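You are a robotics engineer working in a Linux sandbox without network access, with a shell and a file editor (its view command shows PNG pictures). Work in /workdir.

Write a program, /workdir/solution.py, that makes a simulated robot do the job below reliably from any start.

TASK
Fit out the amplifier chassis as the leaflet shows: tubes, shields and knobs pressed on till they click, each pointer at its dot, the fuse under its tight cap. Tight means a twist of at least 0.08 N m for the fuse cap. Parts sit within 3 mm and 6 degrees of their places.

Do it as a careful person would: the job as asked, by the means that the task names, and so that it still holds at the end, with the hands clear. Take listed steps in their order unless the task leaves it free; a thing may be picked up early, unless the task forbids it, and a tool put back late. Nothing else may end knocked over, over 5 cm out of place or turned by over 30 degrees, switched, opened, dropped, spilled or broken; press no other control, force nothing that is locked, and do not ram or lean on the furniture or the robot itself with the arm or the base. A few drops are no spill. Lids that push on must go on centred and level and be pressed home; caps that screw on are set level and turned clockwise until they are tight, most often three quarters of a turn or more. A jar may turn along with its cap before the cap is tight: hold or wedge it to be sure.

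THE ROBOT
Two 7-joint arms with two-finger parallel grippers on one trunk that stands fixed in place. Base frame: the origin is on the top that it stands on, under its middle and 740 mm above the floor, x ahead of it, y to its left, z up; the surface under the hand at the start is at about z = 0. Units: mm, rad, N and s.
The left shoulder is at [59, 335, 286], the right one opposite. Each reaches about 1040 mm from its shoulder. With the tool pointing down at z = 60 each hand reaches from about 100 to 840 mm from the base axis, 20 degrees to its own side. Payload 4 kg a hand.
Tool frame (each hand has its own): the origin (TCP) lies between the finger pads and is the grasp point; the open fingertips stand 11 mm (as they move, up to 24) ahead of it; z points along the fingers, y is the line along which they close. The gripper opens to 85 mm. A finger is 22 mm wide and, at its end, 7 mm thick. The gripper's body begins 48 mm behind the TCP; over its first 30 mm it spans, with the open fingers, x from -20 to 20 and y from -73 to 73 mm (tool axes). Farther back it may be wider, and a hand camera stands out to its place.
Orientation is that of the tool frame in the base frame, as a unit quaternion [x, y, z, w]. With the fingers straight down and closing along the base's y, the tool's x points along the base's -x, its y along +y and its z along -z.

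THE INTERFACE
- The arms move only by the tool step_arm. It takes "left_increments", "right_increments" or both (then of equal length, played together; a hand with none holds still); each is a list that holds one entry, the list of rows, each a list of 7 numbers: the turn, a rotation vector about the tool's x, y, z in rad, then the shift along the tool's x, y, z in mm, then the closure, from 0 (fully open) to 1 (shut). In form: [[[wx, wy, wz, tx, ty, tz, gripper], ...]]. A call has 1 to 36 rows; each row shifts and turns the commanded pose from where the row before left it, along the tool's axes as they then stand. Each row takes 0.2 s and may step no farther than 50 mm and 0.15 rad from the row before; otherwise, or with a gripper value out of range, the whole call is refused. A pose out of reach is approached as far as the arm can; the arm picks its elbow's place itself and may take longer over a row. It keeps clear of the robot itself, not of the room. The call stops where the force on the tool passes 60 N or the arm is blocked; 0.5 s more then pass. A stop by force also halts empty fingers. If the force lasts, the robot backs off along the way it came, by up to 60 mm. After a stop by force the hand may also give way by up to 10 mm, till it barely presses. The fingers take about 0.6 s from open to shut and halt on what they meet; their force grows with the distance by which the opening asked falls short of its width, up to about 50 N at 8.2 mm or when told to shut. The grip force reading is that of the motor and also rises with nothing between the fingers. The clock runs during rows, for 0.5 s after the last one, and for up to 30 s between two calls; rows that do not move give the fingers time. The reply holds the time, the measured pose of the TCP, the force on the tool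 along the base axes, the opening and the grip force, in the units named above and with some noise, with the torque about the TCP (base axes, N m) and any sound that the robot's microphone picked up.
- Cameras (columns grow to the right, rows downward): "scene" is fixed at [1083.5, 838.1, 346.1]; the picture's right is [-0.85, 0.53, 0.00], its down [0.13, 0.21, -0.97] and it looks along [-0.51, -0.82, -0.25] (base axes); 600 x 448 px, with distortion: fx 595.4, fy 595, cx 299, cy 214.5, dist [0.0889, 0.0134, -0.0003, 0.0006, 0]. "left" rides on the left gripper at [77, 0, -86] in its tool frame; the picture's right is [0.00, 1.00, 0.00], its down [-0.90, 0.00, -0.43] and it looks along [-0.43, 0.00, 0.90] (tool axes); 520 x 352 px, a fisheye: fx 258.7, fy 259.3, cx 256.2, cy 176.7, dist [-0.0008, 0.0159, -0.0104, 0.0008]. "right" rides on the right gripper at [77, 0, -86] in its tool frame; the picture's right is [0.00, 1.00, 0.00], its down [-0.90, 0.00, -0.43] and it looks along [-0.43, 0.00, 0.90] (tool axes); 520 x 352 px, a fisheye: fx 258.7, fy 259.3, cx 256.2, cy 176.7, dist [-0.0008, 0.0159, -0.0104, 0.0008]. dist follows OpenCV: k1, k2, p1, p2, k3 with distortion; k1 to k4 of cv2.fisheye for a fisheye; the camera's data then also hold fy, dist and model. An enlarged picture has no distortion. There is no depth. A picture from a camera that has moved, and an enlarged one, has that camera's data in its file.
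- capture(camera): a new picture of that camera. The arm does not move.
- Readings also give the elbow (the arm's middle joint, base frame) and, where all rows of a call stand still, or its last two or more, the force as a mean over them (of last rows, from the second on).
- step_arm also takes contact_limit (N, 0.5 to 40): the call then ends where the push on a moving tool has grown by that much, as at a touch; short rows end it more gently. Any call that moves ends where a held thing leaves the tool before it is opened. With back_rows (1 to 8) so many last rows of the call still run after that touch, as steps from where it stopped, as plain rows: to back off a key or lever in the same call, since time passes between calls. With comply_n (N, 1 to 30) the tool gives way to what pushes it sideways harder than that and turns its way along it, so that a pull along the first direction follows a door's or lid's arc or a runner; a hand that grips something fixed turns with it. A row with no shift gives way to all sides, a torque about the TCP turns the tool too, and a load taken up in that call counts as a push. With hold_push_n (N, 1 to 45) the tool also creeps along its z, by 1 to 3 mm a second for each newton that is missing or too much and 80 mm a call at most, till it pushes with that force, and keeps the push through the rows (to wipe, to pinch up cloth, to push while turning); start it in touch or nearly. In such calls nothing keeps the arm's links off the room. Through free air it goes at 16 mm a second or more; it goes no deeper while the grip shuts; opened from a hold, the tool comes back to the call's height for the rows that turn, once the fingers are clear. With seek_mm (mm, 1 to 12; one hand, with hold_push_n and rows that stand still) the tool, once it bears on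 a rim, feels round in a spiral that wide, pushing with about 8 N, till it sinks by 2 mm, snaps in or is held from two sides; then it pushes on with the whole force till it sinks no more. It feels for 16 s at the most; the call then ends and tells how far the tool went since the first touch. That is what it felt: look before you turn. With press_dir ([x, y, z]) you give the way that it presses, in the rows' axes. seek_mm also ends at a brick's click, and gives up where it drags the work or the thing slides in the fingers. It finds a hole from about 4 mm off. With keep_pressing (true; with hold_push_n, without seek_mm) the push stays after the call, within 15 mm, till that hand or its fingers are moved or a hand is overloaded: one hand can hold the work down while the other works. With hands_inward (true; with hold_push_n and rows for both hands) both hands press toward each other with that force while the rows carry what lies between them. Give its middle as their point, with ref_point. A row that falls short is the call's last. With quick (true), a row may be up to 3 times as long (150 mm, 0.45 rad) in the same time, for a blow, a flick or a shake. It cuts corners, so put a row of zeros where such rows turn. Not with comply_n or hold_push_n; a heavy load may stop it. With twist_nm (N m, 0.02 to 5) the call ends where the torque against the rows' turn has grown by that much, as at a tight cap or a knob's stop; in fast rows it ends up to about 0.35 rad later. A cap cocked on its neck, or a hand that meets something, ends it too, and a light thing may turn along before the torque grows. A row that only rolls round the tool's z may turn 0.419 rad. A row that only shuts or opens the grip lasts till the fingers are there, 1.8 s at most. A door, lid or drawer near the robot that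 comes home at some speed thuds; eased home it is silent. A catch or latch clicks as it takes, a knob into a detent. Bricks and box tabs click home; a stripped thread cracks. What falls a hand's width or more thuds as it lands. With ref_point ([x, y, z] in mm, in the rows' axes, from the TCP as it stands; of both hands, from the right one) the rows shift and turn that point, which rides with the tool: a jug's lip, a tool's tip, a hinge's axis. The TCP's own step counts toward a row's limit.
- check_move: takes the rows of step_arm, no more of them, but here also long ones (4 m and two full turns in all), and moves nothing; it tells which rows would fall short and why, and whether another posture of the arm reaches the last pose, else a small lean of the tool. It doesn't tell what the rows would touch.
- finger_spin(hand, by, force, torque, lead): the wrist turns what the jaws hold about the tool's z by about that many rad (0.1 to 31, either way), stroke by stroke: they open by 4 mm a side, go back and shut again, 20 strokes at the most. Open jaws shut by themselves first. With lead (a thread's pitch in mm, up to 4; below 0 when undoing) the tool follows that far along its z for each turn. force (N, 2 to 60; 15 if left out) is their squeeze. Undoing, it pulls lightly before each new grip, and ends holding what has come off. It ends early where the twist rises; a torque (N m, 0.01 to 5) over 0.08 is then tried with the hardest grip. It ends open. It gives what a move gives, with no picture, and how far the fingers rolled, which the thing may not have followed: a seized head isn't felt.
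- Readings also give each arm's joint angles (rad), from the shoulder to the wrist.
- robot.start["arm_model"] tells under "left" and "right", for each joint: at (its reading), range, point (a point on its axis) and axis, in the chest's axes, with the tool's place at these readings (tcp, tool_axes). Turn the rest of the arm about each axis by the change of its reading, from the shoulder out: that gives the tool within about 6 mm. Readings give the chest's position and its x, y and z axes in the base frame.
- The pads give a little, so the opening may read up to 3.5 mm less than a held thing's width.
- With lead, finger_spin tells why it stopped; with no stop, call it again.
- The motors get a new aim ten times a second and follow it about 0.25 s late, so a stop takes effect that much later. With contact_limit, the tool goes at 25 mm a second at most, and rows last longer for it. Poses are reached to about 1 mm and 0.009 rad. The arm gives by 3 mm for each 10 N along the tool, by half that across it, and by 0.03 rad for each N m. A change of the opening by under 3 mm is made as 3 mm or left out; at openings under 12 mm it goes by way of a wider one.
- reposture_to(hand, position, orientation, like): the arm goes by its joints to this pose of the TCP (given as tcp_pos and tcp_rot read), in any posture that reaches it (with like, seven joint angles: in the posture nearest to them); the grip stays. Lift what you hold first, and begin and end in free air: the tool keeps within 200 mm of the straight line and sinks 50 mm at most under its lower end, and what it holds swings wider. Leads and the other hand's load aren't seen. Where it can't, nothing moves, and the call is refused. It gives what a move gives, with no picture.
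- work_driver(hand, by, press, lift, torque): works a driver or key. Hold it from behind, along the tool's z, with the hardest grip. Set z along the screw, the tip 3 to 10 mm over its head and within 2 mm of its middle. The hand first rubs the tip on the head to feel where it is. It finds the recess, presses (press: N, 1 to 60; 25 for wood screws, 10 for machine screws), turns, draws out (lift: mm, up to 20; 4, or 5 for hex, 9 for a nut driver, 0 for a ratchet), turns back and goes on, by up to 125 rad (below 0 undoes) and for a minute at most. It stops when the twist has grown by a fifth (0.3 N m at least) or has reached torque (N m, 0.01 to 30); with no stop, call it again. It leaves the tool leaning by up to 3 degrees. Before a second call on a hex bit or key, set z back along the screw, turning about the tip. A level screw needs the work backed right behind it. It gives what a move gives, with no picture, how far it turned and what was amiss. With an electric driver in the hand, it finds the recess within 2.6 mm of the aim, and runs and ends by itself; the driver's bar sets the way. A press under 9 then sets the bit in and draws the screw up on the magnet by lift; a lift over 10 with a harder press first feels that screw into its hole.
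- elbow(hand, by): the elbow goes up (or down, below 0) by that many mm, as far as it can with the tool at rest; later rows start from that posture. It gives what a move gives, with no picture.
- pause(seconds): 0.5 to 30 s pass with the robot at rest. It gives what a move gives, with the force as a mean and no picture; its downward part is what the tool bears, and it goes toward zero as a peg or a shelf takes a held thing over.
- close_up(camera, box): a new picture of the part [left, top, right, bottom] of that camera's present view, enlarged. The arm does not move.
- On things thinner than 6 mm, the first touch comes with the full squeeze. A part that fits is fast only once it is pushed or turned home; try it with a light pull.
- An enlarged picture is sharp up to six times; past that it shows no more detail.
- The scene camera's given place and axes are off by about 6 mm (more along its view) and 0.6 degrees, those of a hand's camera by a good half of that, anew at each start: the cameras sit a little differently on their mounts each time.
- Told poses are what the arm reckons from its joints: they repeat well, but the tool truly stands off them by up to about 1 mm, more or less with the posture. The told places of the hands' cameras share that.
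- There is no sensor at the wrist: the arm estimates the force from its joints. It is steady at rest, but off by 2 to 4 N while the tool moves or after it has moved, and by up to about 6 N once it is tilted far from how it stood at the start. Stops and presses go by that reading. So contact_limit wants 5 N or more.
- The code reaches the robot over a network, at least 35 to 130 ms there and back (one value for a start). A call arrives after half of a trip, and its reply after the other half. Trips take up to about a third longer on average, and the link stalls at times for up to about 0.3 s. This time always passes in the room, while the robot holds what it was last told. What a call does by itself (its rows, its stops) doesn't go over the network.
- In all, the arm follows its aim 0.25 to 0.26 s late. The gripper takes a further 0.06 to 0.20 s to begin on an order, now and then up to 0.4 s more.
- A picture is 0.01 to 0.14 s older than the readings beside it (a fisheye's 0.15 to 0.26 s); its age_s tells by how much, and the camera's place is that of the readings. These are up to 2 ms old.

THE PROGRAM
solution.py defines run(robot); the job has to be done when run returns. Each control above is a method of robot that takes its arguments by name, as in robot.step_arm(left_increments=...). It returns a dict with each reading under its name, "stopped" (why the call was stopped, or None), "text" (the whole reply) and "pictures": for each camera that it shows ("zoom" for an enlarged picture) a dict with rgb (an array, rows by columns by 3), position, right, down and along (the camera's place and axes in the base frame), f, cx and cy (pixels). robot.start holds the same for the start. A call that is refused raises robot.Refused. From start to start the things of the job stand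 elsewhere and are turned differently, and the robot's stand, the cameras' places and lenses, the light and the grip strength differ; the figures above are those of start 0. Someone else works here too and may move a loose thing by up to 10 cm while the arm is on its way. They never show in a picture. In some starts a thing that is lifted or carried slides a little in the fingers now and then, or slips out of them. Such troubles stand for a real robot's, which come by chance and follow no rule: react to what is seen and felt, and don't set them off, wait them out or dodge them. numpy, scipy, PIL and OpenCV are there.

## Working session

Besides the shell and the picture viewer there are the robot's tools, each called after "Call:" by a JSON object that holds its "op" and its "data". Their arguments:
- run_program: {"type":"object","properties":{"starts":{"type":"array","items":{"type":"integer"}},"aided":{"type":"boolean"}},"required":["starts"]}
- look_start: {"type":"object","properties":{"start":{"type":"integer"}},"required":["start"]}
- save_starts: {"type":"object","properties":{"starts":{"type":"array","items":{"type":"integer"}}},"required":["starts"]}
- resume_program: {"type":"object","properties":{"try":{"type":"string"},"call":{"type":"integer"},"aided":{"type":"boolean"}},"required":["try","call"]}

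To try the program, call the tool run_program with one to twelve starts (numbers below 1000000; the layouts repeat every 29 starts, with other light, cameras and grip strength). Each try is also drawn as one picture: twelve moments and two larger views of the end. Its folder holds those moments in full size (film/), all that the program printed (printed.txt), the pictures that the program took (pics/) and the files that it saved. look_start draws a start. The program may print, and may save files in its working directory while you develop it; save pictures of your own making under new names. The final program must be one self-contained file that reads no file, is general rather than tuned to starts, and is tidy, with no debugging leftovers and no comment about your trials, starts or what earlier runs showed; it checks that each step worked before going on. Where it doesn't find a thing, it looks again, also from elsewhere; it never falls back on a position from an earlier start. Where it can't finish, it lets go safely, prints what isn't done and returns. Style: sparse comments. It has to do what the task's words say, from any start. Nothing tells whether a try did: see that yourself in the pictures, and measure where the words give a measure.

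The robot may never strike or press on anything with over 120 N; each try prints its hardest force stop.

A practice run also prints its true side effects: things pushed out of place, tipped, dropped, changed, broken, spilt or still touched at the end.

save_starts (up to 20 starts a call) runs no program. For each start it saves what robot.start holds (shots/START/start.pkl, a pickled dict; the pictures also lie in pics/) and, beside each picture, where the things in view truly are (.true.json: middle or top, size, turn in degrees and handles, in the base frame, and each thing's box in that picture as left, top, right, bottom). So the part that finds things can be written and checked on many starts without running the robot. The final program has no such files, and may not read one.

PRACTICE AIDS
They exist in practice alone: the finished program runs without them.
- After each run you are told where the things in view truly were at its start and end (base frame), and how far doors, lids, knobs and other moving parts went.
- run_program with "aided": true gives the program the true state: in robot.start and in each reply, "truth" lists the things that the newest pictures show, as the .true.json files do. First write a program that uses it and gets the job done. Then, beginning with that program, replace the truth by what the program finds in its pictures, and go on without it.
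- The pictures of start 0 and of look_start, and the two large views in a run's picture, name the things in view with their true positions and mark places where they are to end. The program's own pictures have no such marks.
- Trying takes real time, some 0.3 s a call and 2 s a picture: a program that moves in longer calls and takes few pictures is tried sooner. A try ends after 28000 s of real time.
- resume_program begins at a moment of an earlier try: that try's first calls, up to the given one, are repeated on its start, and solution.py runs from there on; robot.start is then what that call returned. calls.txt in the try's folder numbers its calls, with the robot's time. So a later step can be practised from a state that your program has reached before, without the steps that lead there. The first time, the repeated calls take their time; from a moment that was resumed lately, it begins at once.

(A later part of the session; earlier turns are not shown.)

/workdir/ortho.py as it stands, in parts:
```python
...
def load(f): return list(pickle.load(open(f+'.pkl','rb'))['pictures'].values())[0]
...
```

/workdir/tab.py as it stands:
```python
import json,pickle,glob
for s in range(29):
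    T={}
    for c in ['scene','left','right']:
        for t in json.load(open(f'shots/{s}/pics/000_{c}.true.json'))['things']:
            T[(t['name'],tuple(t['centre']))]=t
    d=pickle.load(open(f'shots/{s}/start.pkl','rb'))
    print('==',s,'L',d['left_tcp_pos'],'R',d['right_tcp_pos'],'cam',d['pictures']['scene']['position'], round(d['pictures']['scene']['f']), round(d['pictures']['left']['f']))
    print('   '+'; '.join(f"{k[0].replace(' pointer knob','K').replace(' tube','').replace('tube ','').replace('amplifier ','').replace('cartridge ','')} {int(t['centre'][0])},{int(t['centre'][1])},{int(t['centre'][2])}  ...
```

```bash
cd /workdir && cat off.py dev/*.py build.py mont.py showv.py t13.py; cat t5.py
```

```text
import pickle,glob,json,numpy as np,cv2,types,os
from core import *
from mont import mont
np.set_printoptions(precision=2,suppress=True,linewidth=200)
class FakeRobot:
    class Refused(Exception): pass
    def __init__(s,start): s.start=start
def rig_of(s):
    return Rig(FakeRobot(pickle.load(open(f'/workdir/shots/{s%29}/start.pkl','rb'))))
def load_view(f,rig,own_err=False):
    d=pickle.load(open(f,'rb'));arm=rig.arms[d['side']=='right']
    rig.reply=dict(rig.reply);rig.reply[d['side']+'_finger_gap']=d['gap']
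    if own_err: arm.mount_error=d['err']
    v=View(d['pic'],arm);v.d=d;v.name=f;return v
def views(s,rig=None):
    rig=rig or rig_of(s)
    return rig,[load_view(f,rig) for f in sorted(glob.glob(f'/workdir/ds/{s}/v*.pkl'))]
def truth(s):
    out={}
    L=[t for f in sorted(glob.glob(f'/workdir/ds/{s}/v*.pkl')) for t in pickle.load(open(f,'rb'))['truth'] or []]
    for t in L: out[(t['name'],tuple(t['centre']))]=t
    return list(out.values())
def true_chassis(s):
    t=[t for t in truth(s) if 'chassis' in t['name']][0]
    return placed(*t['centre'][:2],t['yaw']-90)@placed(1.2,0)
def bgr(v): return np.ascontiguousarray(v.lens['rgb'][...,::-1]).copy()
def draw_pts(im,v,P,c=(0,255,0),k=1):
    for q in v.project(np.array(P,float).reshape(-1,3)):
        if np.isfinite(q).all() and np.abs(q).max()<3000: cv2.circle(im,tuple(int(x) for x in np.round((q+.5)*k-.5)),0,c,-1)
def draw_box(im,v,b,c=(0,255,0),k=1):
    C=b.corners()
    for i in range(8):
        for j in (1,2,4):
            if not i&j: draw_pts(im,v,np.linspace(C[i],C[i|j],40),c,k)
ERRS=pickle.load(open('/workdir/errs.pkl','rb')) if os.path.exists('/workdir/errs.pkl') else {}
def setup(s):
    rig,V=views(s);C=true_chassis(s)
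    for a in rig.arms:
        a.mount_error=ERRS.get((s,a.side),np.zeros(6))
        mine=[v for v in V if v.arm is a]
        if mine: a.bench_colour=bench_colour(mine[0],C)
    return rig,V,C
KINDS={'rectifier tube':RECTIFIER,'power tube':POWER,'preamp tube':PREAMP,'tube shield':SHIELD,'cartridge fuse':FUSE,'fuse cap':CAP,'red pointer knob':RED,'black pointer knob':BLACK,'cream pointer knob':CREAM}
def true_parts(s):
    out=[]
    for t in truth(s):
        k=KINDS.get(t['name'])
        if k: 
            c=np.array(t['centre'])
            if not any(o[0] is k and norm(o[1]-c)<8 for o in out): out.append((k,c,k.length>40 and c[2]<20,t))
    return out
import pickle as _pk
_n=[0];_look=Arm.look
def look(self,*a,**k):
    v=_look(self,*a,**k);_n[0]+=1
    import inspect
    tag=inspect.stack()[1].function
    _pk.dump(dict(pic=v.lens,side=self.side,gap=float(self.reading('finger_gap')),err=self.mount_error,mount=(self.mount.p,self.mount.R),tag=tag,truth=self.rig.last_truth,note=getattr(self.rig,'note',None)),open(f'v{_n[0]:03d}.pkl','wb'))
    v.n=_n[0]
    return v
Arm.look=look
_call=Rig.call
def call(self,name,**k):
    r=_call(self,name,**k);self.last_truth=r.get('truth');self.count=getattr(self,'count',0)+1
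    extra=[l[:160] for l in r['text'].split('\n') if not l.startswith(('left_','right_','time','chest','taken')) and 'joints allow' not in l and 'times; it' not in l]
    if name in('step_arm','reposture_to','finger_spin'):
        h=k.get('hand') or ('left' if 'left_increments' in k else 'right');a=self.arms[h=='right']
        q=r[h+'_joint angles']
        with open('moves.txt','a') as f: print(self.count,name[:4],h[0],r['time'],r[h+'_tcp_pos'],'e',(a.pose.p-(a.aim.p if name=='step_arm' else k.get('position',a.aim.p))).round(1).tolist(),'F',r[h+'_contact_force'],'Mz',round(float(a.pose.z@r[h+'_moment']),2),'gap',r[h+'_finger_gap'],'q',[round(x,1) for x in q],('dq',round(float(np.abs(np.subtract(q,k['like'])).max()),2)) if 'like' in k else '',extra or '',file=f)
    if extra: print('  call',self.count,extra)
    return r
Rig.call=call

_MODEL={'left': {'at': [-0.13701, 0.27576, -0.68836, 1.57813, 0.17733, 1.35228, 2.5693], 'range': [[-3.05433, 3.05433], [-2.19911, 2.19911], [-3.05433, 3.05433], [0.03491, 2.53073], [-3.05433, 3.05433], [-2.04204, 2.04204], [-3.05433, 3.05433]], 'point': [[60.0, 330.0, -128.3], [59.3, 335.3, 0.0], [115.1, 349.5, 202.5], [168.7, 351.9, 406.0], [336.6, 236.4, 361.8], [423.5, 180.3, 338.8], [423.2, 180.1, 171.3]], 'axis': [[0.0, 0.0, -1.0], [-0.1365, 0.9906, 0.0], [0.2697, 0.0372, 0.9622], [0.5001, 0.8485, -0.1729], [0.8209, -0.5281, -0.2173], [0.5409, 0.8411, -0.0007], [-0.0008, -0.0003, -1.0]], 'slides': [False, False, False, False, False, False, False], 'tcp': [423.1, 180.1, 29.3], 'tool_axes': [[-1.0, -0.0008, 0.0008], [-0.0008, 1.0, -0.0003], [-0.0008, -0.0003, -1.0]]}, 'right': {'at': [-0.13596, 0.27088, -0.72955, 1.40098, 0.17959, 1.53694, 2.56075], 'range': [[-3.05433, 3.05433], [-2.19911, 2.19911], [-3.05433, 3.05433], [0.03491, 2.53073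], [-3.05433, 3.05433], [-2.04204, 2.04204], [-3.05433, 3.05433]], 'point': [[60.0, -330.0, -128.3], [59.3, -335.3, 0.0], [114.2, -349.3, 202.7], [166.5, -351.6, 406.6], [337.2, -232.0, 400.7], [425.6, -173.7, 397.1], [425.6, -173.6, 229.7]], 'axis': [[0.0, 0.0, 1.0], [0.1355, 0.9908, 0.0], [-0.2651, 0.0363, -0.9635], [-0.5352, 0.8257, 0.1783], [-0.8353, -0.5487, 0.0337], [-0.5491, 0.8358, -0.0002], [-0.0003, 0.0001, 1.0]], 'slides': [False, False, False, False, False, False, False], 'tcp': [425.6, -173.6, 87.6], 'tool_axes': [[-1.0, -0.0005, -0.0003], [-0.0005, 1.0, -0.0001], [0.0003, -0.0001, -1.0]]}}
_init=Rig.__init__
def init(self,robot):
    self.last_truth=robot.start.get('truth')
    if robot.start['time']>0:
        st=dict(robot.pause(seconds=0.5));st['arm_model']=_MODEL
        st['pictures']={s:robot.capture(camera=s)['pictures'][s] for s in('left','right')}
        robot.start=st;self.resumed=True
    _init(self,robot)
    if hasattr(self,'resumed'):
        for a in self.arms: a.opening=0. if a.reading('grasp_force')>20 else float(min(85,a.reading('finger_gap')))
Rig.__init__=init
def T(rig,name,near=None):
    L=[t for t in rig.last_truth if name in t['name']]
    if near is not None: L=sorted(L,key=lambda t:norm(vec(*t['centre'])[:2]-near[:2]))[:1]
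    return [(t['centre'],t['yaw'],t['tilt'],t['foot_top_z']) for t in L]
def settle(arm,goal,tol=0.3,n=6):
    arm.move(goal,10,still=1)
    for i in range(n):
        e=goal.p-arm.pose.p
        if norm(e[:2])<tol: break
        arm.move(arm.aim+0.7*e,still=1)
def run(robot):
    rig=Rig(robot);L,Rt=rig.arms
    for k in range(8):
        r=rig.call('finger_spin',hand='right',by=3.14,force=20,torque=0.15,lead=0.8);print(r['right_tcp_pos'],r['right_moment'],r['right_contact_force'],T(rig,'fuse cap'))
        if 'stopped' in r['text']: break
    print(r['text'][-400:])
    Rt.aim=Rt.pose
    for rep in range(2):
        Rt.grip(0)
        for k in range(6):
            Rt.move(Rt.aim@Pose(np.zeros(3),turn('z',3.)),still=2);print(k,round(float(Rt.pose.yaw),2),round(float(Rt.aim.yaw),2),Rt.reading('moment'),T(rig,'fuse cap'))
            if abs(Rt.reading('moment')[2])>0.3: break
        Rt.grip(36);print(Rt.reading('moment'))
def vantage(arm,target,dist,solids,opts):
    for az,tilt in opts:
        R=lean(arm.azimuth(target)+az,tilt);tool=Pose(np.zeros(3),R);cam=tool@arm.camera
        tool=tool+(target-dist*cam.z-cam.p)
        if arm.room(tool,OPEN,solids)>15 and arm.solve(tool) is not None:
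            return tool
def run(robot):
    rig=Rig(robot);L,Rt=rig.arms
    high=[Box(placed(0,0),(250,1200),(-1200,1200),(0,285))]
    for a in rig.arms: a.move(a.aim+max(0,390-a.aim.p[2])*UP,40)
    Rt.travel(Pose(vec(330,-520,420),lean(-30,10)),high)
    def view(arm,target,dist,opts,radius=None):
        t=vantage(arm,target,dist,high,opts)
        if t is None: print('no vantage',target);return
        arm.travel(t,high);arm.follow([],still=1)
        return arm.look() if radius is None else arm.look(target,radius)
    v=view(L,vec(650,260,0),470,[(10,25)])
    score,C=spot_chassis(v);print('chassis',score,C.p,C.yaw)
    opts=[(0,t) for t in (25,32,40,48,55)]
    v=view(L,C.p,450,opts,260)
    score,C=spot_chassis(v);print('chassis',score,C.p,C.yaw)
    C,share=fit_chassis(v,C,chassis_solids(C)[1:5]);print(C.p,C.yaw,share)
    C.p[2]=0
    for dx,dy in((60,330),(-130,370)):
        v=view(L,C.p+vec(dx,dy,0),440,opts,270);L.look()
    view(L,vec(450,C.p[1]+120,0),600,opts)
    arm=L if C.p[1]>250 else Rt
    if arm is Rt: L.travel(Pose(vec(330,520,420),lean(30,10)),high)
    view(arm,vec(450,C.p[1]-200,0),600,opts)
    view(arm,vec(450,C.p[1]-480,0),600,opts)
    for dx,dy in((0,-230),(0,-420),(-130,-260)):
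        v=view(arm,C.p+vec(dx,dy,0),450,opts,270);arm.look()
import glob,sys
src=''.join(open(f).read() for f in sorted(glob.glob('/workdir/src/*.py')))
open('/workdir/core.py','w').write(src)
for f in sys.argv[1:]: src+='\n\n'+open('/workdir/dev/'+f+'.py').read()
open('/workdir/solution.py','w').write(src.rstrip()+'\n')
import sys,cv2,numpy as np
def mont(files,out,cols=3,scale=1.0,label=True):
    ims=[]
    for f in files:
        im=cv2.imread(f) if isinstance(f,str) else f.copy()
        if scale!=1: im=cv2.resize(im,None,fx=scale,fy=scale,interpolation=cv2.INTER_AREA if scale<1 else cv2.INTER_CUBIC)
        if label and isinstance(f,str): cv2.putText(im,f[-28:],(3,12),0,0.4,(0,255,255),1)
        ims.append(im)
    h=max(i.shape[0] for i in ims);w=max(i.shape[1] for i in ims)
    rows=(len(ims)+cols-1)//cols
    M=np.zeros((rows*h,cols*w,3),np.uint8)
    for k,i in enumerate(ims):
        r,c=divmod(k,cols);M[r*h:r*h+i.shape[0],c*w:c*w+i.shape[1]]=i
    cv2.imwrite(out,M)
if __name__=='__main__':
    mont(sys.argv[4:],sys.argv[1],int(sys.argv[2]),float(sys.argv[3]))
import sys,pickle,glob,cv2,numpy as np
from mont import mont
def lv(f): return pickle.load(open(f,'rb'))
if __name__=='__main__':
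    d=sys.argv[1];cols=int(sys.argv[2]);sc=float(sys.argv[3]);ns=sys.argv[4:]
    fs=[f'{d}/v{int(n):03d}.pkl' for n in ns] if ns else sorted(glob.glob(d+'/v*.pkl'))
    ims=[]
    for f in fs:
        v=lv(f);im=np.ascontiguousarray(v['pic']['rgb'][...,::-1]);cv2.putText(im,f[-8:-4]+' '+str(v['tag'])+' '+str(v['note'] or ''),(3,12),0,0.45,(0,255,255),1);ims.append(im)
    mont(ims,'v/m.png',cols,sc)
from off import *
import sys,time
res={**pickle.load(open('v/candsa.pkl','rb')),**pickle.load(open('v/candsb.pkl','rb'))}
K={k.name:k for k in KINDS.values()}
W={}
for s,r in sorted(res.items()):
    rig,V,C=setup(s);rack=r['rack']
    cs=[Part(K[n],p,sc,a) for n,p,sc,a in r['cands']];parts=[]
    for k,c,lying,t in true_parts(s):
        if lying:
            near=[x for x in cs if norm(x.middle-c)<9 and x.kind is k and x.lying]
            yaw=t['yaw'] if k is SHIELD else heading(max(near,key=lambda x:x.score).pose.z) if near else 0
            if not near and k is not SHIELD: print('no yaw',s,k.name)
            parts.append((k.name,resting(k,vec((*c[:2],yaw)),True)[0]))
        else: parts.append((k.name,placed(*c[:2],t['yaw']+90,max(0,round(c[2]-k.length/2)))))
    B=Bench(C);B.views=[v for v in V if v.lens.get('model')=='fisheye'];B.survey(C)
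    P=B.sheet.points(2)
    known=chassis_solids(C)[:1]+[Box(rack,(-80,80),(-85,85),(0,20))]+[leaflet_solids(f)[0] for f in r['leaflets']]+[x for n,p in parts for x in Part(K[n],p).solids]
    m=ndimage.binary_opening(B.top&B.seen&~B.bare&~B.covered(known,5),iterations=3)
    W[s]=dict(C=C,rack=rack,leaflets=r['leaflets'],parts=parts,clutter=m,free=B.bare&ndimage.binary_erosion(B.top,iterations=1),sheet=B.sheet)
    if len(parts)!=15: print(s,len(parts))
pickle.dump(W,open('v/worlds.pkl','wb'))
mont([np.dstack([w['clutter']*255,w['free']*90,w['free']*0]).astype(np.uint8)[::-1,::-1] for w in W.values()],'v/m.png',5)
from off import *
import time,sys
ims=[]
for s in map(int,sys.argv[1:] or range(29)):
    rig,V,C=setup(s);t=time.time()
    B=Bench(C);B.views=[v for v in V if v.lens.get('model')=='fisheye'];B.survey(C)
    print(s,B.scores,B.other,[(f.p[:2].round().tolist(),round(f.yaw)) for f in B.leaflets],round(time.time()-t,1))
    im=np.dstack([(B.evidence*120+125).astype(np.uint8)]*3)
    for f in B.leaflets:
        c=B.sheet.cell(f.apply(leaflet_outline(0)));im[c]=(0,0,255)
    ims.append(im[::-1,::-1])
mont(ims,'v/m.png',5)
```

```bash
cd /workdir && python3 showv.py ds/23 4 0.75 && python3 tab.py 2>/dev/null | head -40
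```

```text
== 0 L [423.3, 180.0, 315.1] R [425.4, -173.7, 373.3] cam [1083.5  838.1  346.1] 595 259
   chassis 650,20,58 y90; blackK 517,433,9 y12; blackK 725,329,9 y171; fuse 780,-250,22 y94; creamK 658,241,9 y-25; fuse cap 749,384,12 y29; power 528,-212,16 y-38 t92; power 598,-337,16 y10 t92; preamp 634,-436,11 y-4 t90; preamp 737,-224,41 y94; preamp 740,-282,41 y94; rectifier 676,-287,48 y94; redK 671,302,9 y108; shield 480,364,15 y76 t90; shield 598,308,15 y10 t90; shield 619,379,15 y113 t90
== 1 L [374.3, 471.0, 323.5] R [374.8, 35.2, 346.7] cam [ 967.4 1224.1  549.9] 520 259
   chassis 634,459,58 y90; blackK 535,850,9 y156; blackK 750,694,9 y127; fuse 737,203,22 y96; creamK 670,685,9 y-31; fuse cap 733,760,12 y-108; power 502,68,16 y-156 t92; power 628,220,54 y96; preamp 619,21,11 y-158 t90; preamp 693,227,41 y96; preamp 699,170,41 y96; rectifier 634,163,48 y96; redK 663,771,9 y106; shield 349,778,15 y-7 t90; shield 527,779,15 y15 t90; shield 556,687,15 y-124 t90
== 2 L [401.4, 224.4, 283.9] R [498.6, -216.0, 289.8] cam [1428.2  881.2  690. ] 615 259
   chassis 670,44,58 y101; leaflet 416,60,133 y92; blackK 719,394,9 y174; blackK 770,275,9 y-149; creamK 686,275,9 y73; fuse cap 804,390,12 y-57; power 552,-398,16 y167 t92; power 558,-263,16 y21 t92; preamp 645,-428,11 y106 t90; preamp 705,-267,41 y82; preamp 713,-209,41 y82; rectifier 640,-258,48 y82; redK 586,346,9 y28; shield 496,363,15 y-94 t90; shield 582,404,15 y-17 t90; shield 598,289,15 y-14 t90
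== 3 L [393.4, 439.8, 373.4] R [372.0, 55.3, 278.0] cam [1464.3 1412.6  387.7] 615 259
   chassis 575,520,58 y83; blackK 733,695,9 y27; blackK 745,893,9 y-171; fuse 672,244,22 y90; creamK 570,757,9 y157; fuse cap 745,834,12 y-33; power 460,262,16 y-74 t92; power 510,83,16 y-154 t92; preamp 602,90,11 y-74 t90; preamp 630,215,41 y90; preamp 630,273,41 y90; rectifier 565,215,48 y90; redK 563,850,9 y-33; shield 408,829,15 y-14 t90; shield 498,823,15 y33 t90; shield 650,772,32 y64
== 4 L [363.8, 693.3, 289.1] R [445.3, -112.8, 328.0] cam [1214.5 -729.8  502. ] 609 259
   chassis 700,70,58 y90; blackK 753,370,9 y-163; blackK 830,274,9 y82; fuse 772,-206,22 y90; creamK 647,295,9 y-117; fuse cap 819,324,12 y71; power 608,-169,16 y18 t92; power 669,-369,16 y-13 t92; preamp 703,-138,11 y93 t90; preamp 730,-293,41 y90; preamp 730,-235,41 y90; rectifier 665,-235,48 y90; redK 695,379,9 y114; shield 530,451,32 y55; shield 572,348,32 y98; shield 749,295,15 y-62 t90
== 5 L [326.4, 187.4, 373.3] R [427.6, -168.2, 351.1] cam [1095.4 -759.8  536.6] 492 259
   chassis 650,20,58 y90; blackK 530,385,9 y14; blackK 767,281,9 y15; fuse 722,-256,22 y90; creamK 637,275,9 y30; fuse cap 725,410,12 y-163; power 558,-230,16 y-20 t92; power 656,-431,16 y-93 t92; preamp 680,-285,41 y90; preamp 695,-184,11 y77 t90; preamp 710,-408,11 y103 t90; rectifier 615,-285,48 y90; redK 718,340,9 y-177; shield 425,329,15 y25 t90; shield 561,261,15 y-93 t90; shield 712,278,32 y112
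== 6 L [449.3, 500.9, 308.0] R [376.0, 21.2, 330.5] cam [1514.6 1713.9  773.4] 615 259
   chassis 646,416,58 y90; leaflet 407,370,133 y87; blackK 549,725,9 y-108; blackK 774,529,9 y-102; creamK 626,707,9 y73; fuse cap 764,803,12 y80; power 564,-25,16 y-114 t92; power 565,157,16 y7 t92; preamp 688,-39,11 y-120 t90; preamp 705,115,41 y88; preamp 706,173,41 y88; rectifier 640,116,48 y88; redK 723,728,9 y-5; shield 465,735,15 y39 t90; shield 572,651,15 y4 t90; shield 639,766,15 y-173 t90
== 7 L [414.4, 199.3, 357.2] R [444.5, -117.6, 272.8] cam [1081.5 1179.6  565.9] 615 259
   chassis 745,72,58 y89; leaflet 448,96,133 y91; blackK 697,431,9 y148; blackK 740,294,9 y52; creamK 610,297,9 y-99; fuse cap 794,374,12 y106; power 603,-176,16 y-38 t92; power 634,-353,16 y31 t92; preamp 700,-387,11 y101 t90; preamp 763,-243,41 y83; preamp 770,-185,41 y83; rectifier 599,-290,16 y-51 t93; redK 725,360,9 y111; shield 455,386,15 y-176 t90; shield 522,407,15 y84 t90; shield 593,354,15 y32 t90
== 8 L [469.9, 503.2, 281.5] R [373.8, 43.5, 320.8] cam [1228.5 1114.   384.5] 565 259
   chassis 643,419,58 y90; leaflet 396,470,133 y90; blackK 611,783,9 y65; blackK 796,697,9 y-78; fuse 722,144,22 y90; creamK 544,661,9 y81; fuse cap 754,782,12 y-105; power 564,182,16 y14 t92; power 572,-5,16 y-35 t92; preamp 640,-9,11 y77 t90; preamp 680,56,41 y-91; rectifier 516,96,17 y89 t90; redK 702,722,9 y111; shield 446,788,15 y-26 t90; shield 509,714,15 y170 t90; shield 606,668,15 y81 t90
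== 9 L [383.3, 590.4, 329.7] R [376.4, 4.4, 300.2] cam [1136.4 1146.3  457.2] 529 259
   chassis 650,356,58 y89; blackK 518,666,9 y-175; blackK 806,626,9 y-176; fuse 732,91,22 y87; creamK 646,572,9 y-69; fuse cap 744,688,12 y-147; power 627,127,54 y87; power 632,-73,16 y-158 t92; preamp 689,65,41 y87; preamp 692,123,41 y87; preamp 694,-35,11 y-11 t90; rectifier 624,69,48 y87; redK 681,697,9 y146; shield 429,773,15 y46 t90; shield 582,612,32 y73; shield 591,676,32 y112
== 10 L [335.5, 169.8, 363.9] R [437.3, -142.2, 276.1] cam [1199.7  662.1  458.1] 523 259
   chassis 616,24,58 y88; blackK 754,309,9 y26; blackK 798,228,9 y-31; fuse 740,-264,22 y91; creamK 617,277,9 y66; fuse cap 682,386,12 y24; power 560,-217,16 y2 t92; power 635,-353,54 y91; preamp 693,-435,11 y-129 t90; preamp 698,-235,41 y91; preamp 699,-293,41 y91; rectifier 634,-295,48 y91; redK 691,324,9 y132; shield 456,360,15 y-81 t90; shield 534,272,15 y105 t90; shield 569,350,15 y124 t90
== 11 L [461.5, 286.6, 309.6] R [435.1, -149.4, 272.5] cam [ 993.  -829.3  536.7] 550 259
   chassis 700,70,58 y90; blackK 734,449,9 y-90; blackK 843,222,9 y70; fuse 772,-206,22 y90; creamK 707,320,9 y156; fuse cap 780,346,12 y137; power 559,-196,16 y-88 t92; power 688,-393,16 y-113 t92; preamp 709,-340,11 y-157 t90; preamp 730,-235,41 y90; preamp 746,-135,11 y-178 t90; rectifier 601,-268,16 y-103 t93; redK 778,402,9 y159; shield 505,448,15 y161 t90; shield 509,369,15 y-171 t90; shield 636,344,15 y39 t90
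== 12 L [429.8, 162.9, 325.5] R [423.0, -180.9, 309.6] cam [1554.1 1310.   834.6] 615 259
   chassis 697,13,58 y98; leaflet 399,80,133 y91; blackK 646,328,9 y119; blackK 750,248,9 y-78; creamK 641,247,9 y62; fuse cap 756,406,12 y175; power 499,-224,16 y-105 t92; power 657,-419,16 y-115 t92; preamp 688,-281,41 y90; preamp 688,-223,41 y90; preamp 689,-339,41 y90; rectifier 559,-313,16 y75 t93; redK 548,329,9 y111; shield 398,402,15 y-132 t90; shield 570,259,15 y-71 t90; shield 588,387,15 y1 t90
== 13 L [392.9, 535.5, 348.6] R [375.0, 31.4, 295.2] cam [1172.4 1141.3  367.6] 530 259
   chassis 608,413,58 y91; blackK 635,792,9 y-128; blackK 737,667,9 y99; fuse 722,144,22 y90; creamK 672,664,9 y167; fuse cap 796,797,12 y-133; power 559,174,16 y1 t92; power 585,-25,16 y-90 t92; preamp 647,-28,11 y45 t90; preamp 680,115,41 y90; preamp 680,173,41 y90; rectifier 615,115,48 y90; redK 659,735,9 y98; shield 482,746,15 y85 t90; shield 546,784,15 y-114 t90; shield 560,650,15 y-24 t90
== 14 L [404.7, 218.3, 292.1] R [447.8, -104.7, 308.6] cam [1323.   648.   574.7] 505 259
   chassis 700,70,58 y90; blackK 774,458,9 y-88; blackK 832,294,9 y-59; fuse 828,-245,22 y88; creamK 765,331,9 y-21; fuse cap 748,403,12 y-112; power 555,-96,16 y-37 t92; power 702,-379,16 y-104 t92; preamp 782,-370,11 y176 t90; preamp 785,-272,41 y88; preamp 787,-214,41 y88; rectifier 658,-286,16 y172 t93; redK 682,389,9 y151; shield 595,365,15 y-110 t90; shield 600,465,15 y41 t90; shield 628,281,15 y-4 t90
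== 15 L [434.7, 593.1, 308.4] R [376.4, 8.2, 275.1] cam [ 859.  1283.4  453.9] 538 259
   chassis 587,476,58 y88; blackK 607,809,9 y100; blackK 713,714,9 y45; fuse 695,208,22 y94; creamK 573,721,9 y-32; fuse cap 711,794,12 y-65; power 433,252,16 y-29 t92; power 595,113,54 y94; preamp 586,20,11 y75 t90; preamp 651,234,41 y94; preamp 656,176,41 y94; rectifier 512,132,16 y-89 t93; redK 517,721,9 y136; shield 395,831,15 y-16 t90; shield 526,789,32 y97; shield 642,746,32 y87
== 16 L [398.8, 227.8, 295.3] R [420.6, -188.3, 377.8] cam [1298.4  592.   441.5] 530 259
   chassis 713,28,58 y94; blackK 737,373,9 y136; blackK 755,276,9 y16; fuse 751,-286,22 y81; creamK 600,273,9 y-177; fuse cap 698,285,12 y159; power 565,-124,16 y-29 t92; power 631,-354,54 y81; preamp 695,-365,41 y81; preamp 704,-308,41 y81; preamp 714,-250,41 y81; rectifier 640,-297,48 y81; redK 653,346,9 y-162; shield 518,379,15 y5 t90; shield 545,187,15 y177 t90; shield 548,281,15 y-89 t90
== 17 L [504.4, 372.7, 321.8] R [366.5, -85.3, 363.1] cam [1586.9  916.7  497.5] 615 259
   chassis 665,83,58 y92; blackK 802,399,9 y123; blackK 805,323,9 y-67; fuse 772,-206,22 y90; creamK 726,332,9 y62; fuse cap 776,480,12 y-149; power 583,-159,16 y-11 t92; power 679,-365,16 y-31 t92; preamp 708,-136,11 y-173 t90; preamp 730,-235,41 y90; preamp 753,-351,11 y-67 t90; rectifier 568,-260,17 y90 t90; redK 744,394,9 y137; shield 463,429,15 y-11 t90; shield 633,398,15 y158 t90; shield 634,326,15 y-164 t90
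== 18 L [484.5, 245.5, 271.8] R [430.7, -160.9, 291.9] cam [1125.2  821.4  397.4] 574 259
   chassis 648,26,58 y83; blackK 595,351,9 y-172; blackK 808,222,9 y-126; fuse 736,-247,22 y93; creamK 720,277,9 y70; fuse cap 747,407,12 y28; power 608,-435,16 y-136 t92; power 627,-225,54 y93; preamp 686,-415,11 y49 t90; preamp 692,-221,41 y93; preamp 695,-279,41 y93; rectifier 556,-260,16 y15 t93; redK 744,347,9 y113; shield 472,399,15 y12 t90; shield 522,339,32 y83; shield 582,264,15 y138 t90
== 19 L [447.8, 486.3, 314.7] R [376.2, -0.3, 372.3] cam [1033.8 1121.8  547.6] 448 259
   chassis 649,368,58 y84; leaflet 398,418,133 y90; blackK 720,594,9 y69; blackK 732,779,9 y174; creamK 639,602,9 y175; fuse cap 722,656,12 y150; power 556,31,16 y-159 t92; power 633,100,54 y93; preamp 691,-90,11 y-3 t90; preamp 698,103,41 y93; preamp 701,45,41 y93; rectifier 636,42,48 y93; redK 627,649,9 y87; shield 494,718,15 y-91 t90; shield 551,693,32 y76; shield 556,623,15 y126 t90
```

View /workdir/v/m.png

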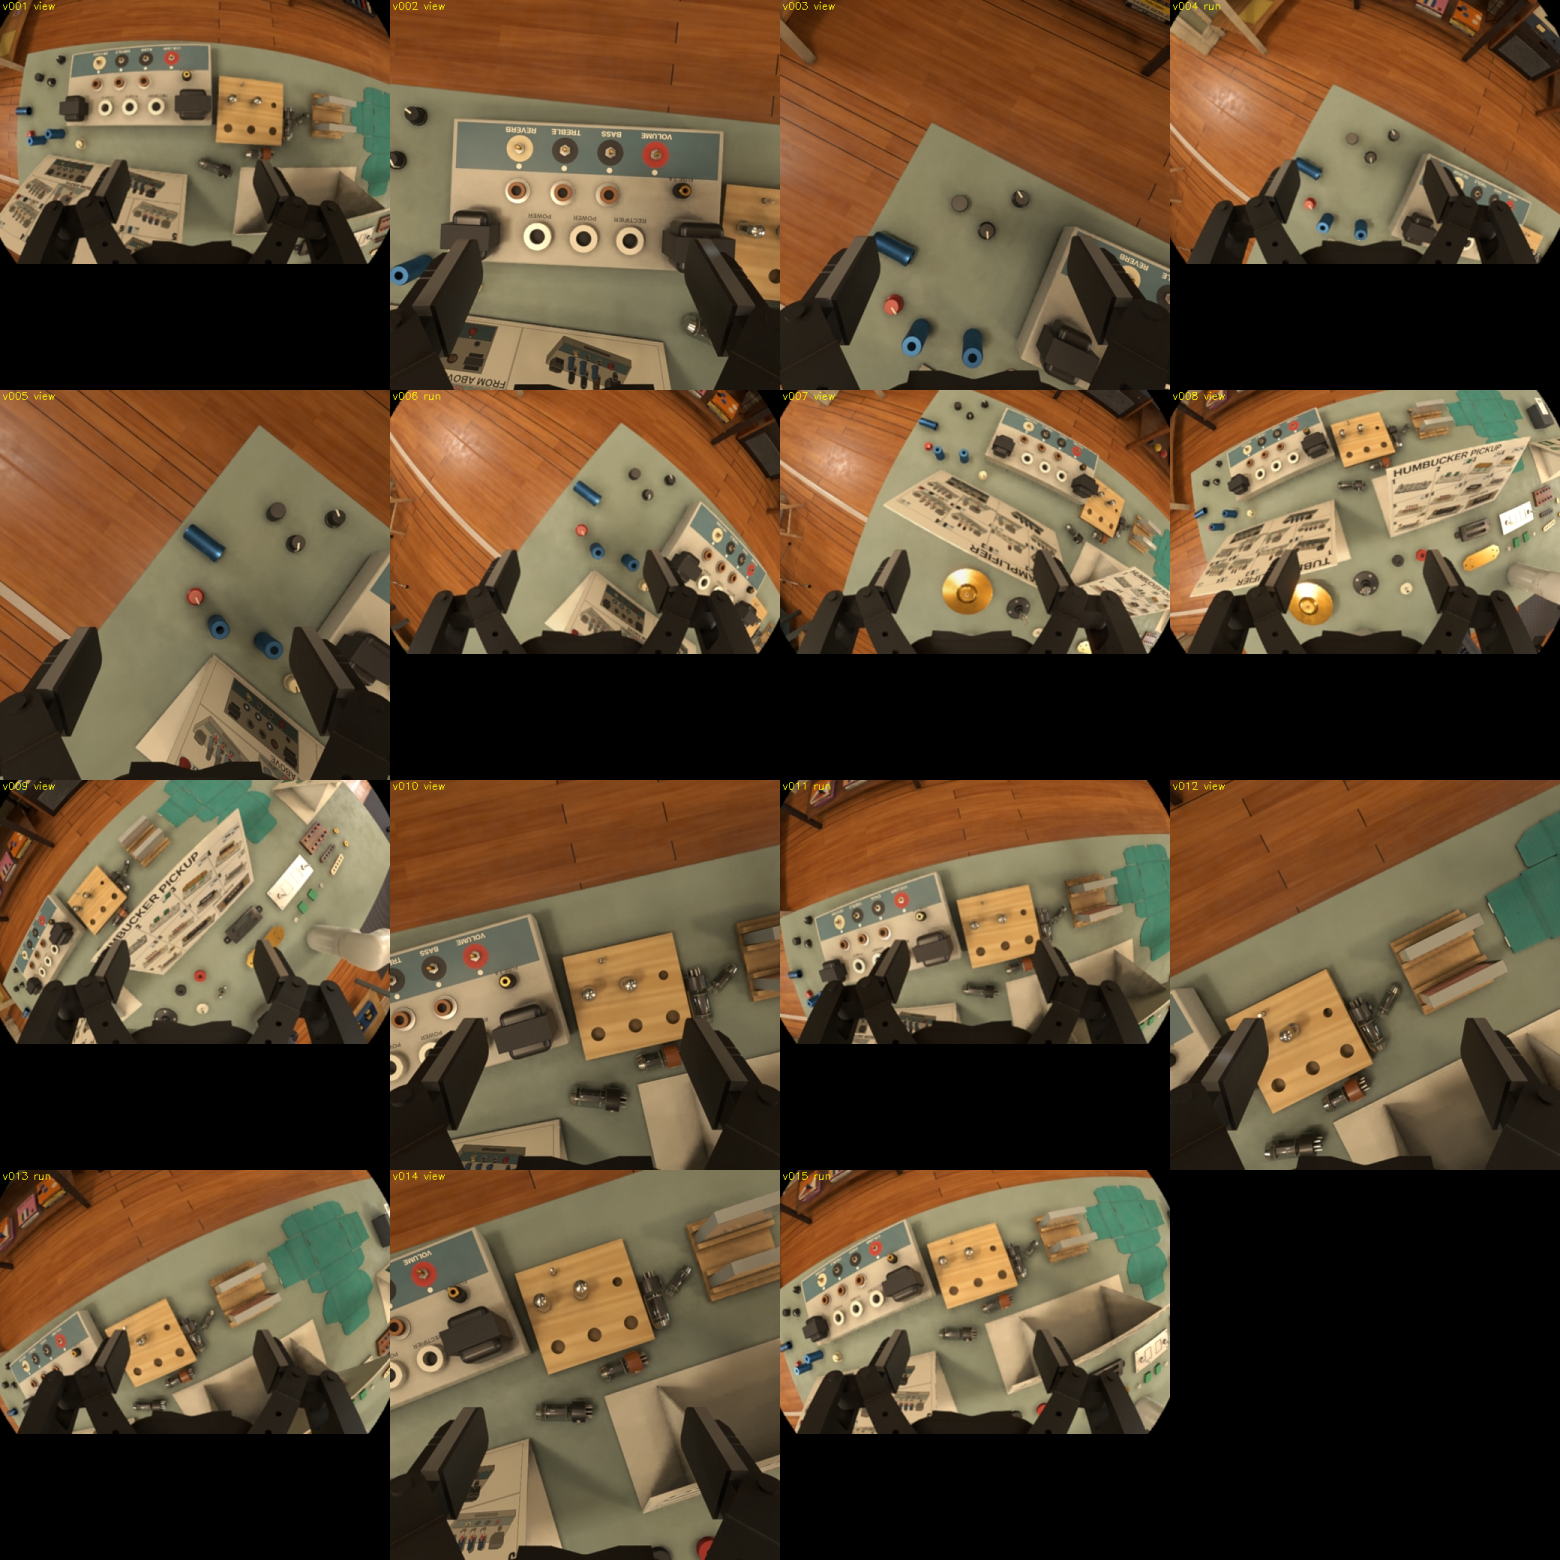

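```bash
cd /workdir && export OMP_NUM_THREADS=1 OPENBLAS_NUM_THREADS=1 && python3 - <<'E'
import pickle
from off import *
W=pickle.load(open('v/worlds.pkl','rb'))
print([(s,int(w['C'].p[0]),int(w['C'].p[1])) for s,w in W.items()])
E
sed 's/C=w\[.C.\];/C=w["C"];rig.arms=rig.arms[:1];/' t14.py > t14l.py
(python3 t14l.py 1 3 6 8 9 13 > v/a.txt &  python3 t14l.py 15 19 21 22 23 25 27 > v/b.txt; wait); cat v/a.txt v/b.txt
```

```text
[(0, 651, 20), (1, 635, 459), (2, 671, 44), (3, 576, 519), (4, 701, 70), (5, 651, 20), (6, 647, 416), (7, 746, 71), (8, 644, 419), (9, 651, 355), (10, 617, 23), (11, 701, 70), (12, 698, 13), (13, 609, 413), (14, 701, 70), (15, 588, 475), (16, 714, 28), (17, 666, 83), (18, 649, 25), (19, 650, 367), (20, 667, 73), (21, 690, 6), (22, 701, 70), (23, 754, 401), (24, 627, 11), (25, 679, 0), (26, 668, 479), (27, 638, 457), (28, 556, 520)]
1 lre0/7 lpo0/8 [lS20]lpo_-40/10 lpr0/7 lpr0/8 [lS31]lpr_-35/14 ltu_-35/14 [lS23]ltu_-35/13 [lS23]ltu_-35/13 lfu10/15 lfu20/14 lre10/13 lbl10/12 lbl20/18 lcr0/14 21s
3 lre0/7 [lS20]lpo_-35/9 [lS23]lpo_-40/10 lpr0/7 lpr0/7 [lS26]lpr_-35/14 ltu10/11 ltu_55/21 [lS23]ltu_-30/13 lfu0/14 lfu30/17 lre10/13 [lS25]lbl0/11 [lS34]lbl0/11 lcr0/11 24s
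6 lre0/8 [lS20]lpo_-35/9 [lS21]lpo_-40/10 lpr0/8 lpr0/8 [lE37]lpr_-35/15 ltu_-35/13 [lS23]ltu_-35/13 [lS26]ltu_-35/13 lfu10/15 lfu30/17 lre20/15 lbl0/12 [lS34]lbl0/11 lcr10/12 24s
8 [lS28]lre_-45/10 [lS19]lpo_55/10 [lS34]lpo_-45/11 lpr0/8 lpr_-40/21 [lE40]lpr_-30/14 ltu_-45/14 [lS23]ltu_-35/13 [lS24]ltu_-35/13 lfu10/15 lfu30/17 lre20/13 lbl10/12 [lS29]lbl0/11 lcr0/12 26s
9 lre0/8 lpo0/8 lpo_-35/13 lpr0/8 lpr0/8 [lE45]lpr_-30/14 ltu0/9 ltu0/10 [lS23]ltu_-35/13 lfu10/15 lfu20/14 lre10/12 lbl0/11 [lS25]lbl0/11 [lS23]lcr0/11 17s
13 lre0/8 [lS22]lpo_-35/9 [lS52]lpo_-40/10 lpr0/7 lpr0/8 [lS29]lpr_-35/14 ltu_-60/16 [lS22]ltu_-30/13 [lS24]ltu_-35/13 lfu10/15 lfu30/19 lre10/12 lbl10/14 lbl-10/16 lcr10/12 24s
15 lre_60/13 lpo0/8 [lS21]lpo_-40/10 lpr0/7 lpr0/7 lpr_-35/16 ltu0/9 ltu10/11 [lS25]ltu_-35/13 lfu0/14 lfu20/14 lre0/11 lbl10/12 lbl20/19 lcr0/12 10s
19 lre0/8 lpo0/8 lpo_65/14 lpr0/8 lpr10/8 [lE40]lpr_-30/14 ltu0/9 ltu_-45/20 [lS23]ltu_-45/15 lfu10/16 lfu20/14 lre0/11 lbl10/13 lbl20/21 lcr0/12 9s
21 lre_-60/22 lpo40/11 [lS34]lpo_40/10 lpr30/16 lpr40/22 NONE-prea[[683.0, -402.0]] ltu_45/17 ltu_-45/15 [lS23]ltu_45/14 NONE-fuse[[761.0, -253.0]] lfu20/15 lre20/15 lbl20/18 lbl10/17 lcr10/16 9s
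22 [lS29]lre_45/10 [lS30]lpo_45/10 NONE-powe[[773.0, -350.0]] lpr40/26 NONE-prea[[730.0, -293.0], [738.0, -136.0]] NONE-prea[[738.0, -136.0]] ltu_50/17 ltu_55/17 [lS23]ltu_45/14 NONE-fuse[[772.0, -206.0]] lfu20/14 lre20/13 lbl10/15 [lS26]lbl10/13 lcr10/12 14s
23 [lE31]lre_45/10 lpo_60/11 NONE-powe[[685.0, 10.0]] lpr10/8 lpr10/8 [lS34]lpr_-30/19 ltu10/10 ltu10/11 [lS28]ltu_-35/15 lfu20/16 lfu30/17 lre20/13 lbl20/19 [lS33]lbl10/15 lcr20/18 12s
25 [lS22]lre_-45/10 lpo30/10 NONE-powe[[542.0, -373.0]] lpr30/16 lpr40/34 NONE-prea[[655.0, -428.0]] ltu_-35/21 ltu_45/16 ltu_55/22 NONE-fuse[[751.0, -263.0]] lfu20/14 lre20/14 lbl10/17 lbl10/13 lcr10/13 6s
27 lre_60/19 lpo0/8 [lS19]lpo_-40/10 lpr0/7 lpr0/7 [lS30]lpr_-35/16 ltu_-45/13 [lS23]ltu_-35/13 [lS23]ltu_-35/13 lfu0/14 lfu20/14 lre10/12 lbl20/19 [lS25]lbl0/11 lcr10/12 26s
```

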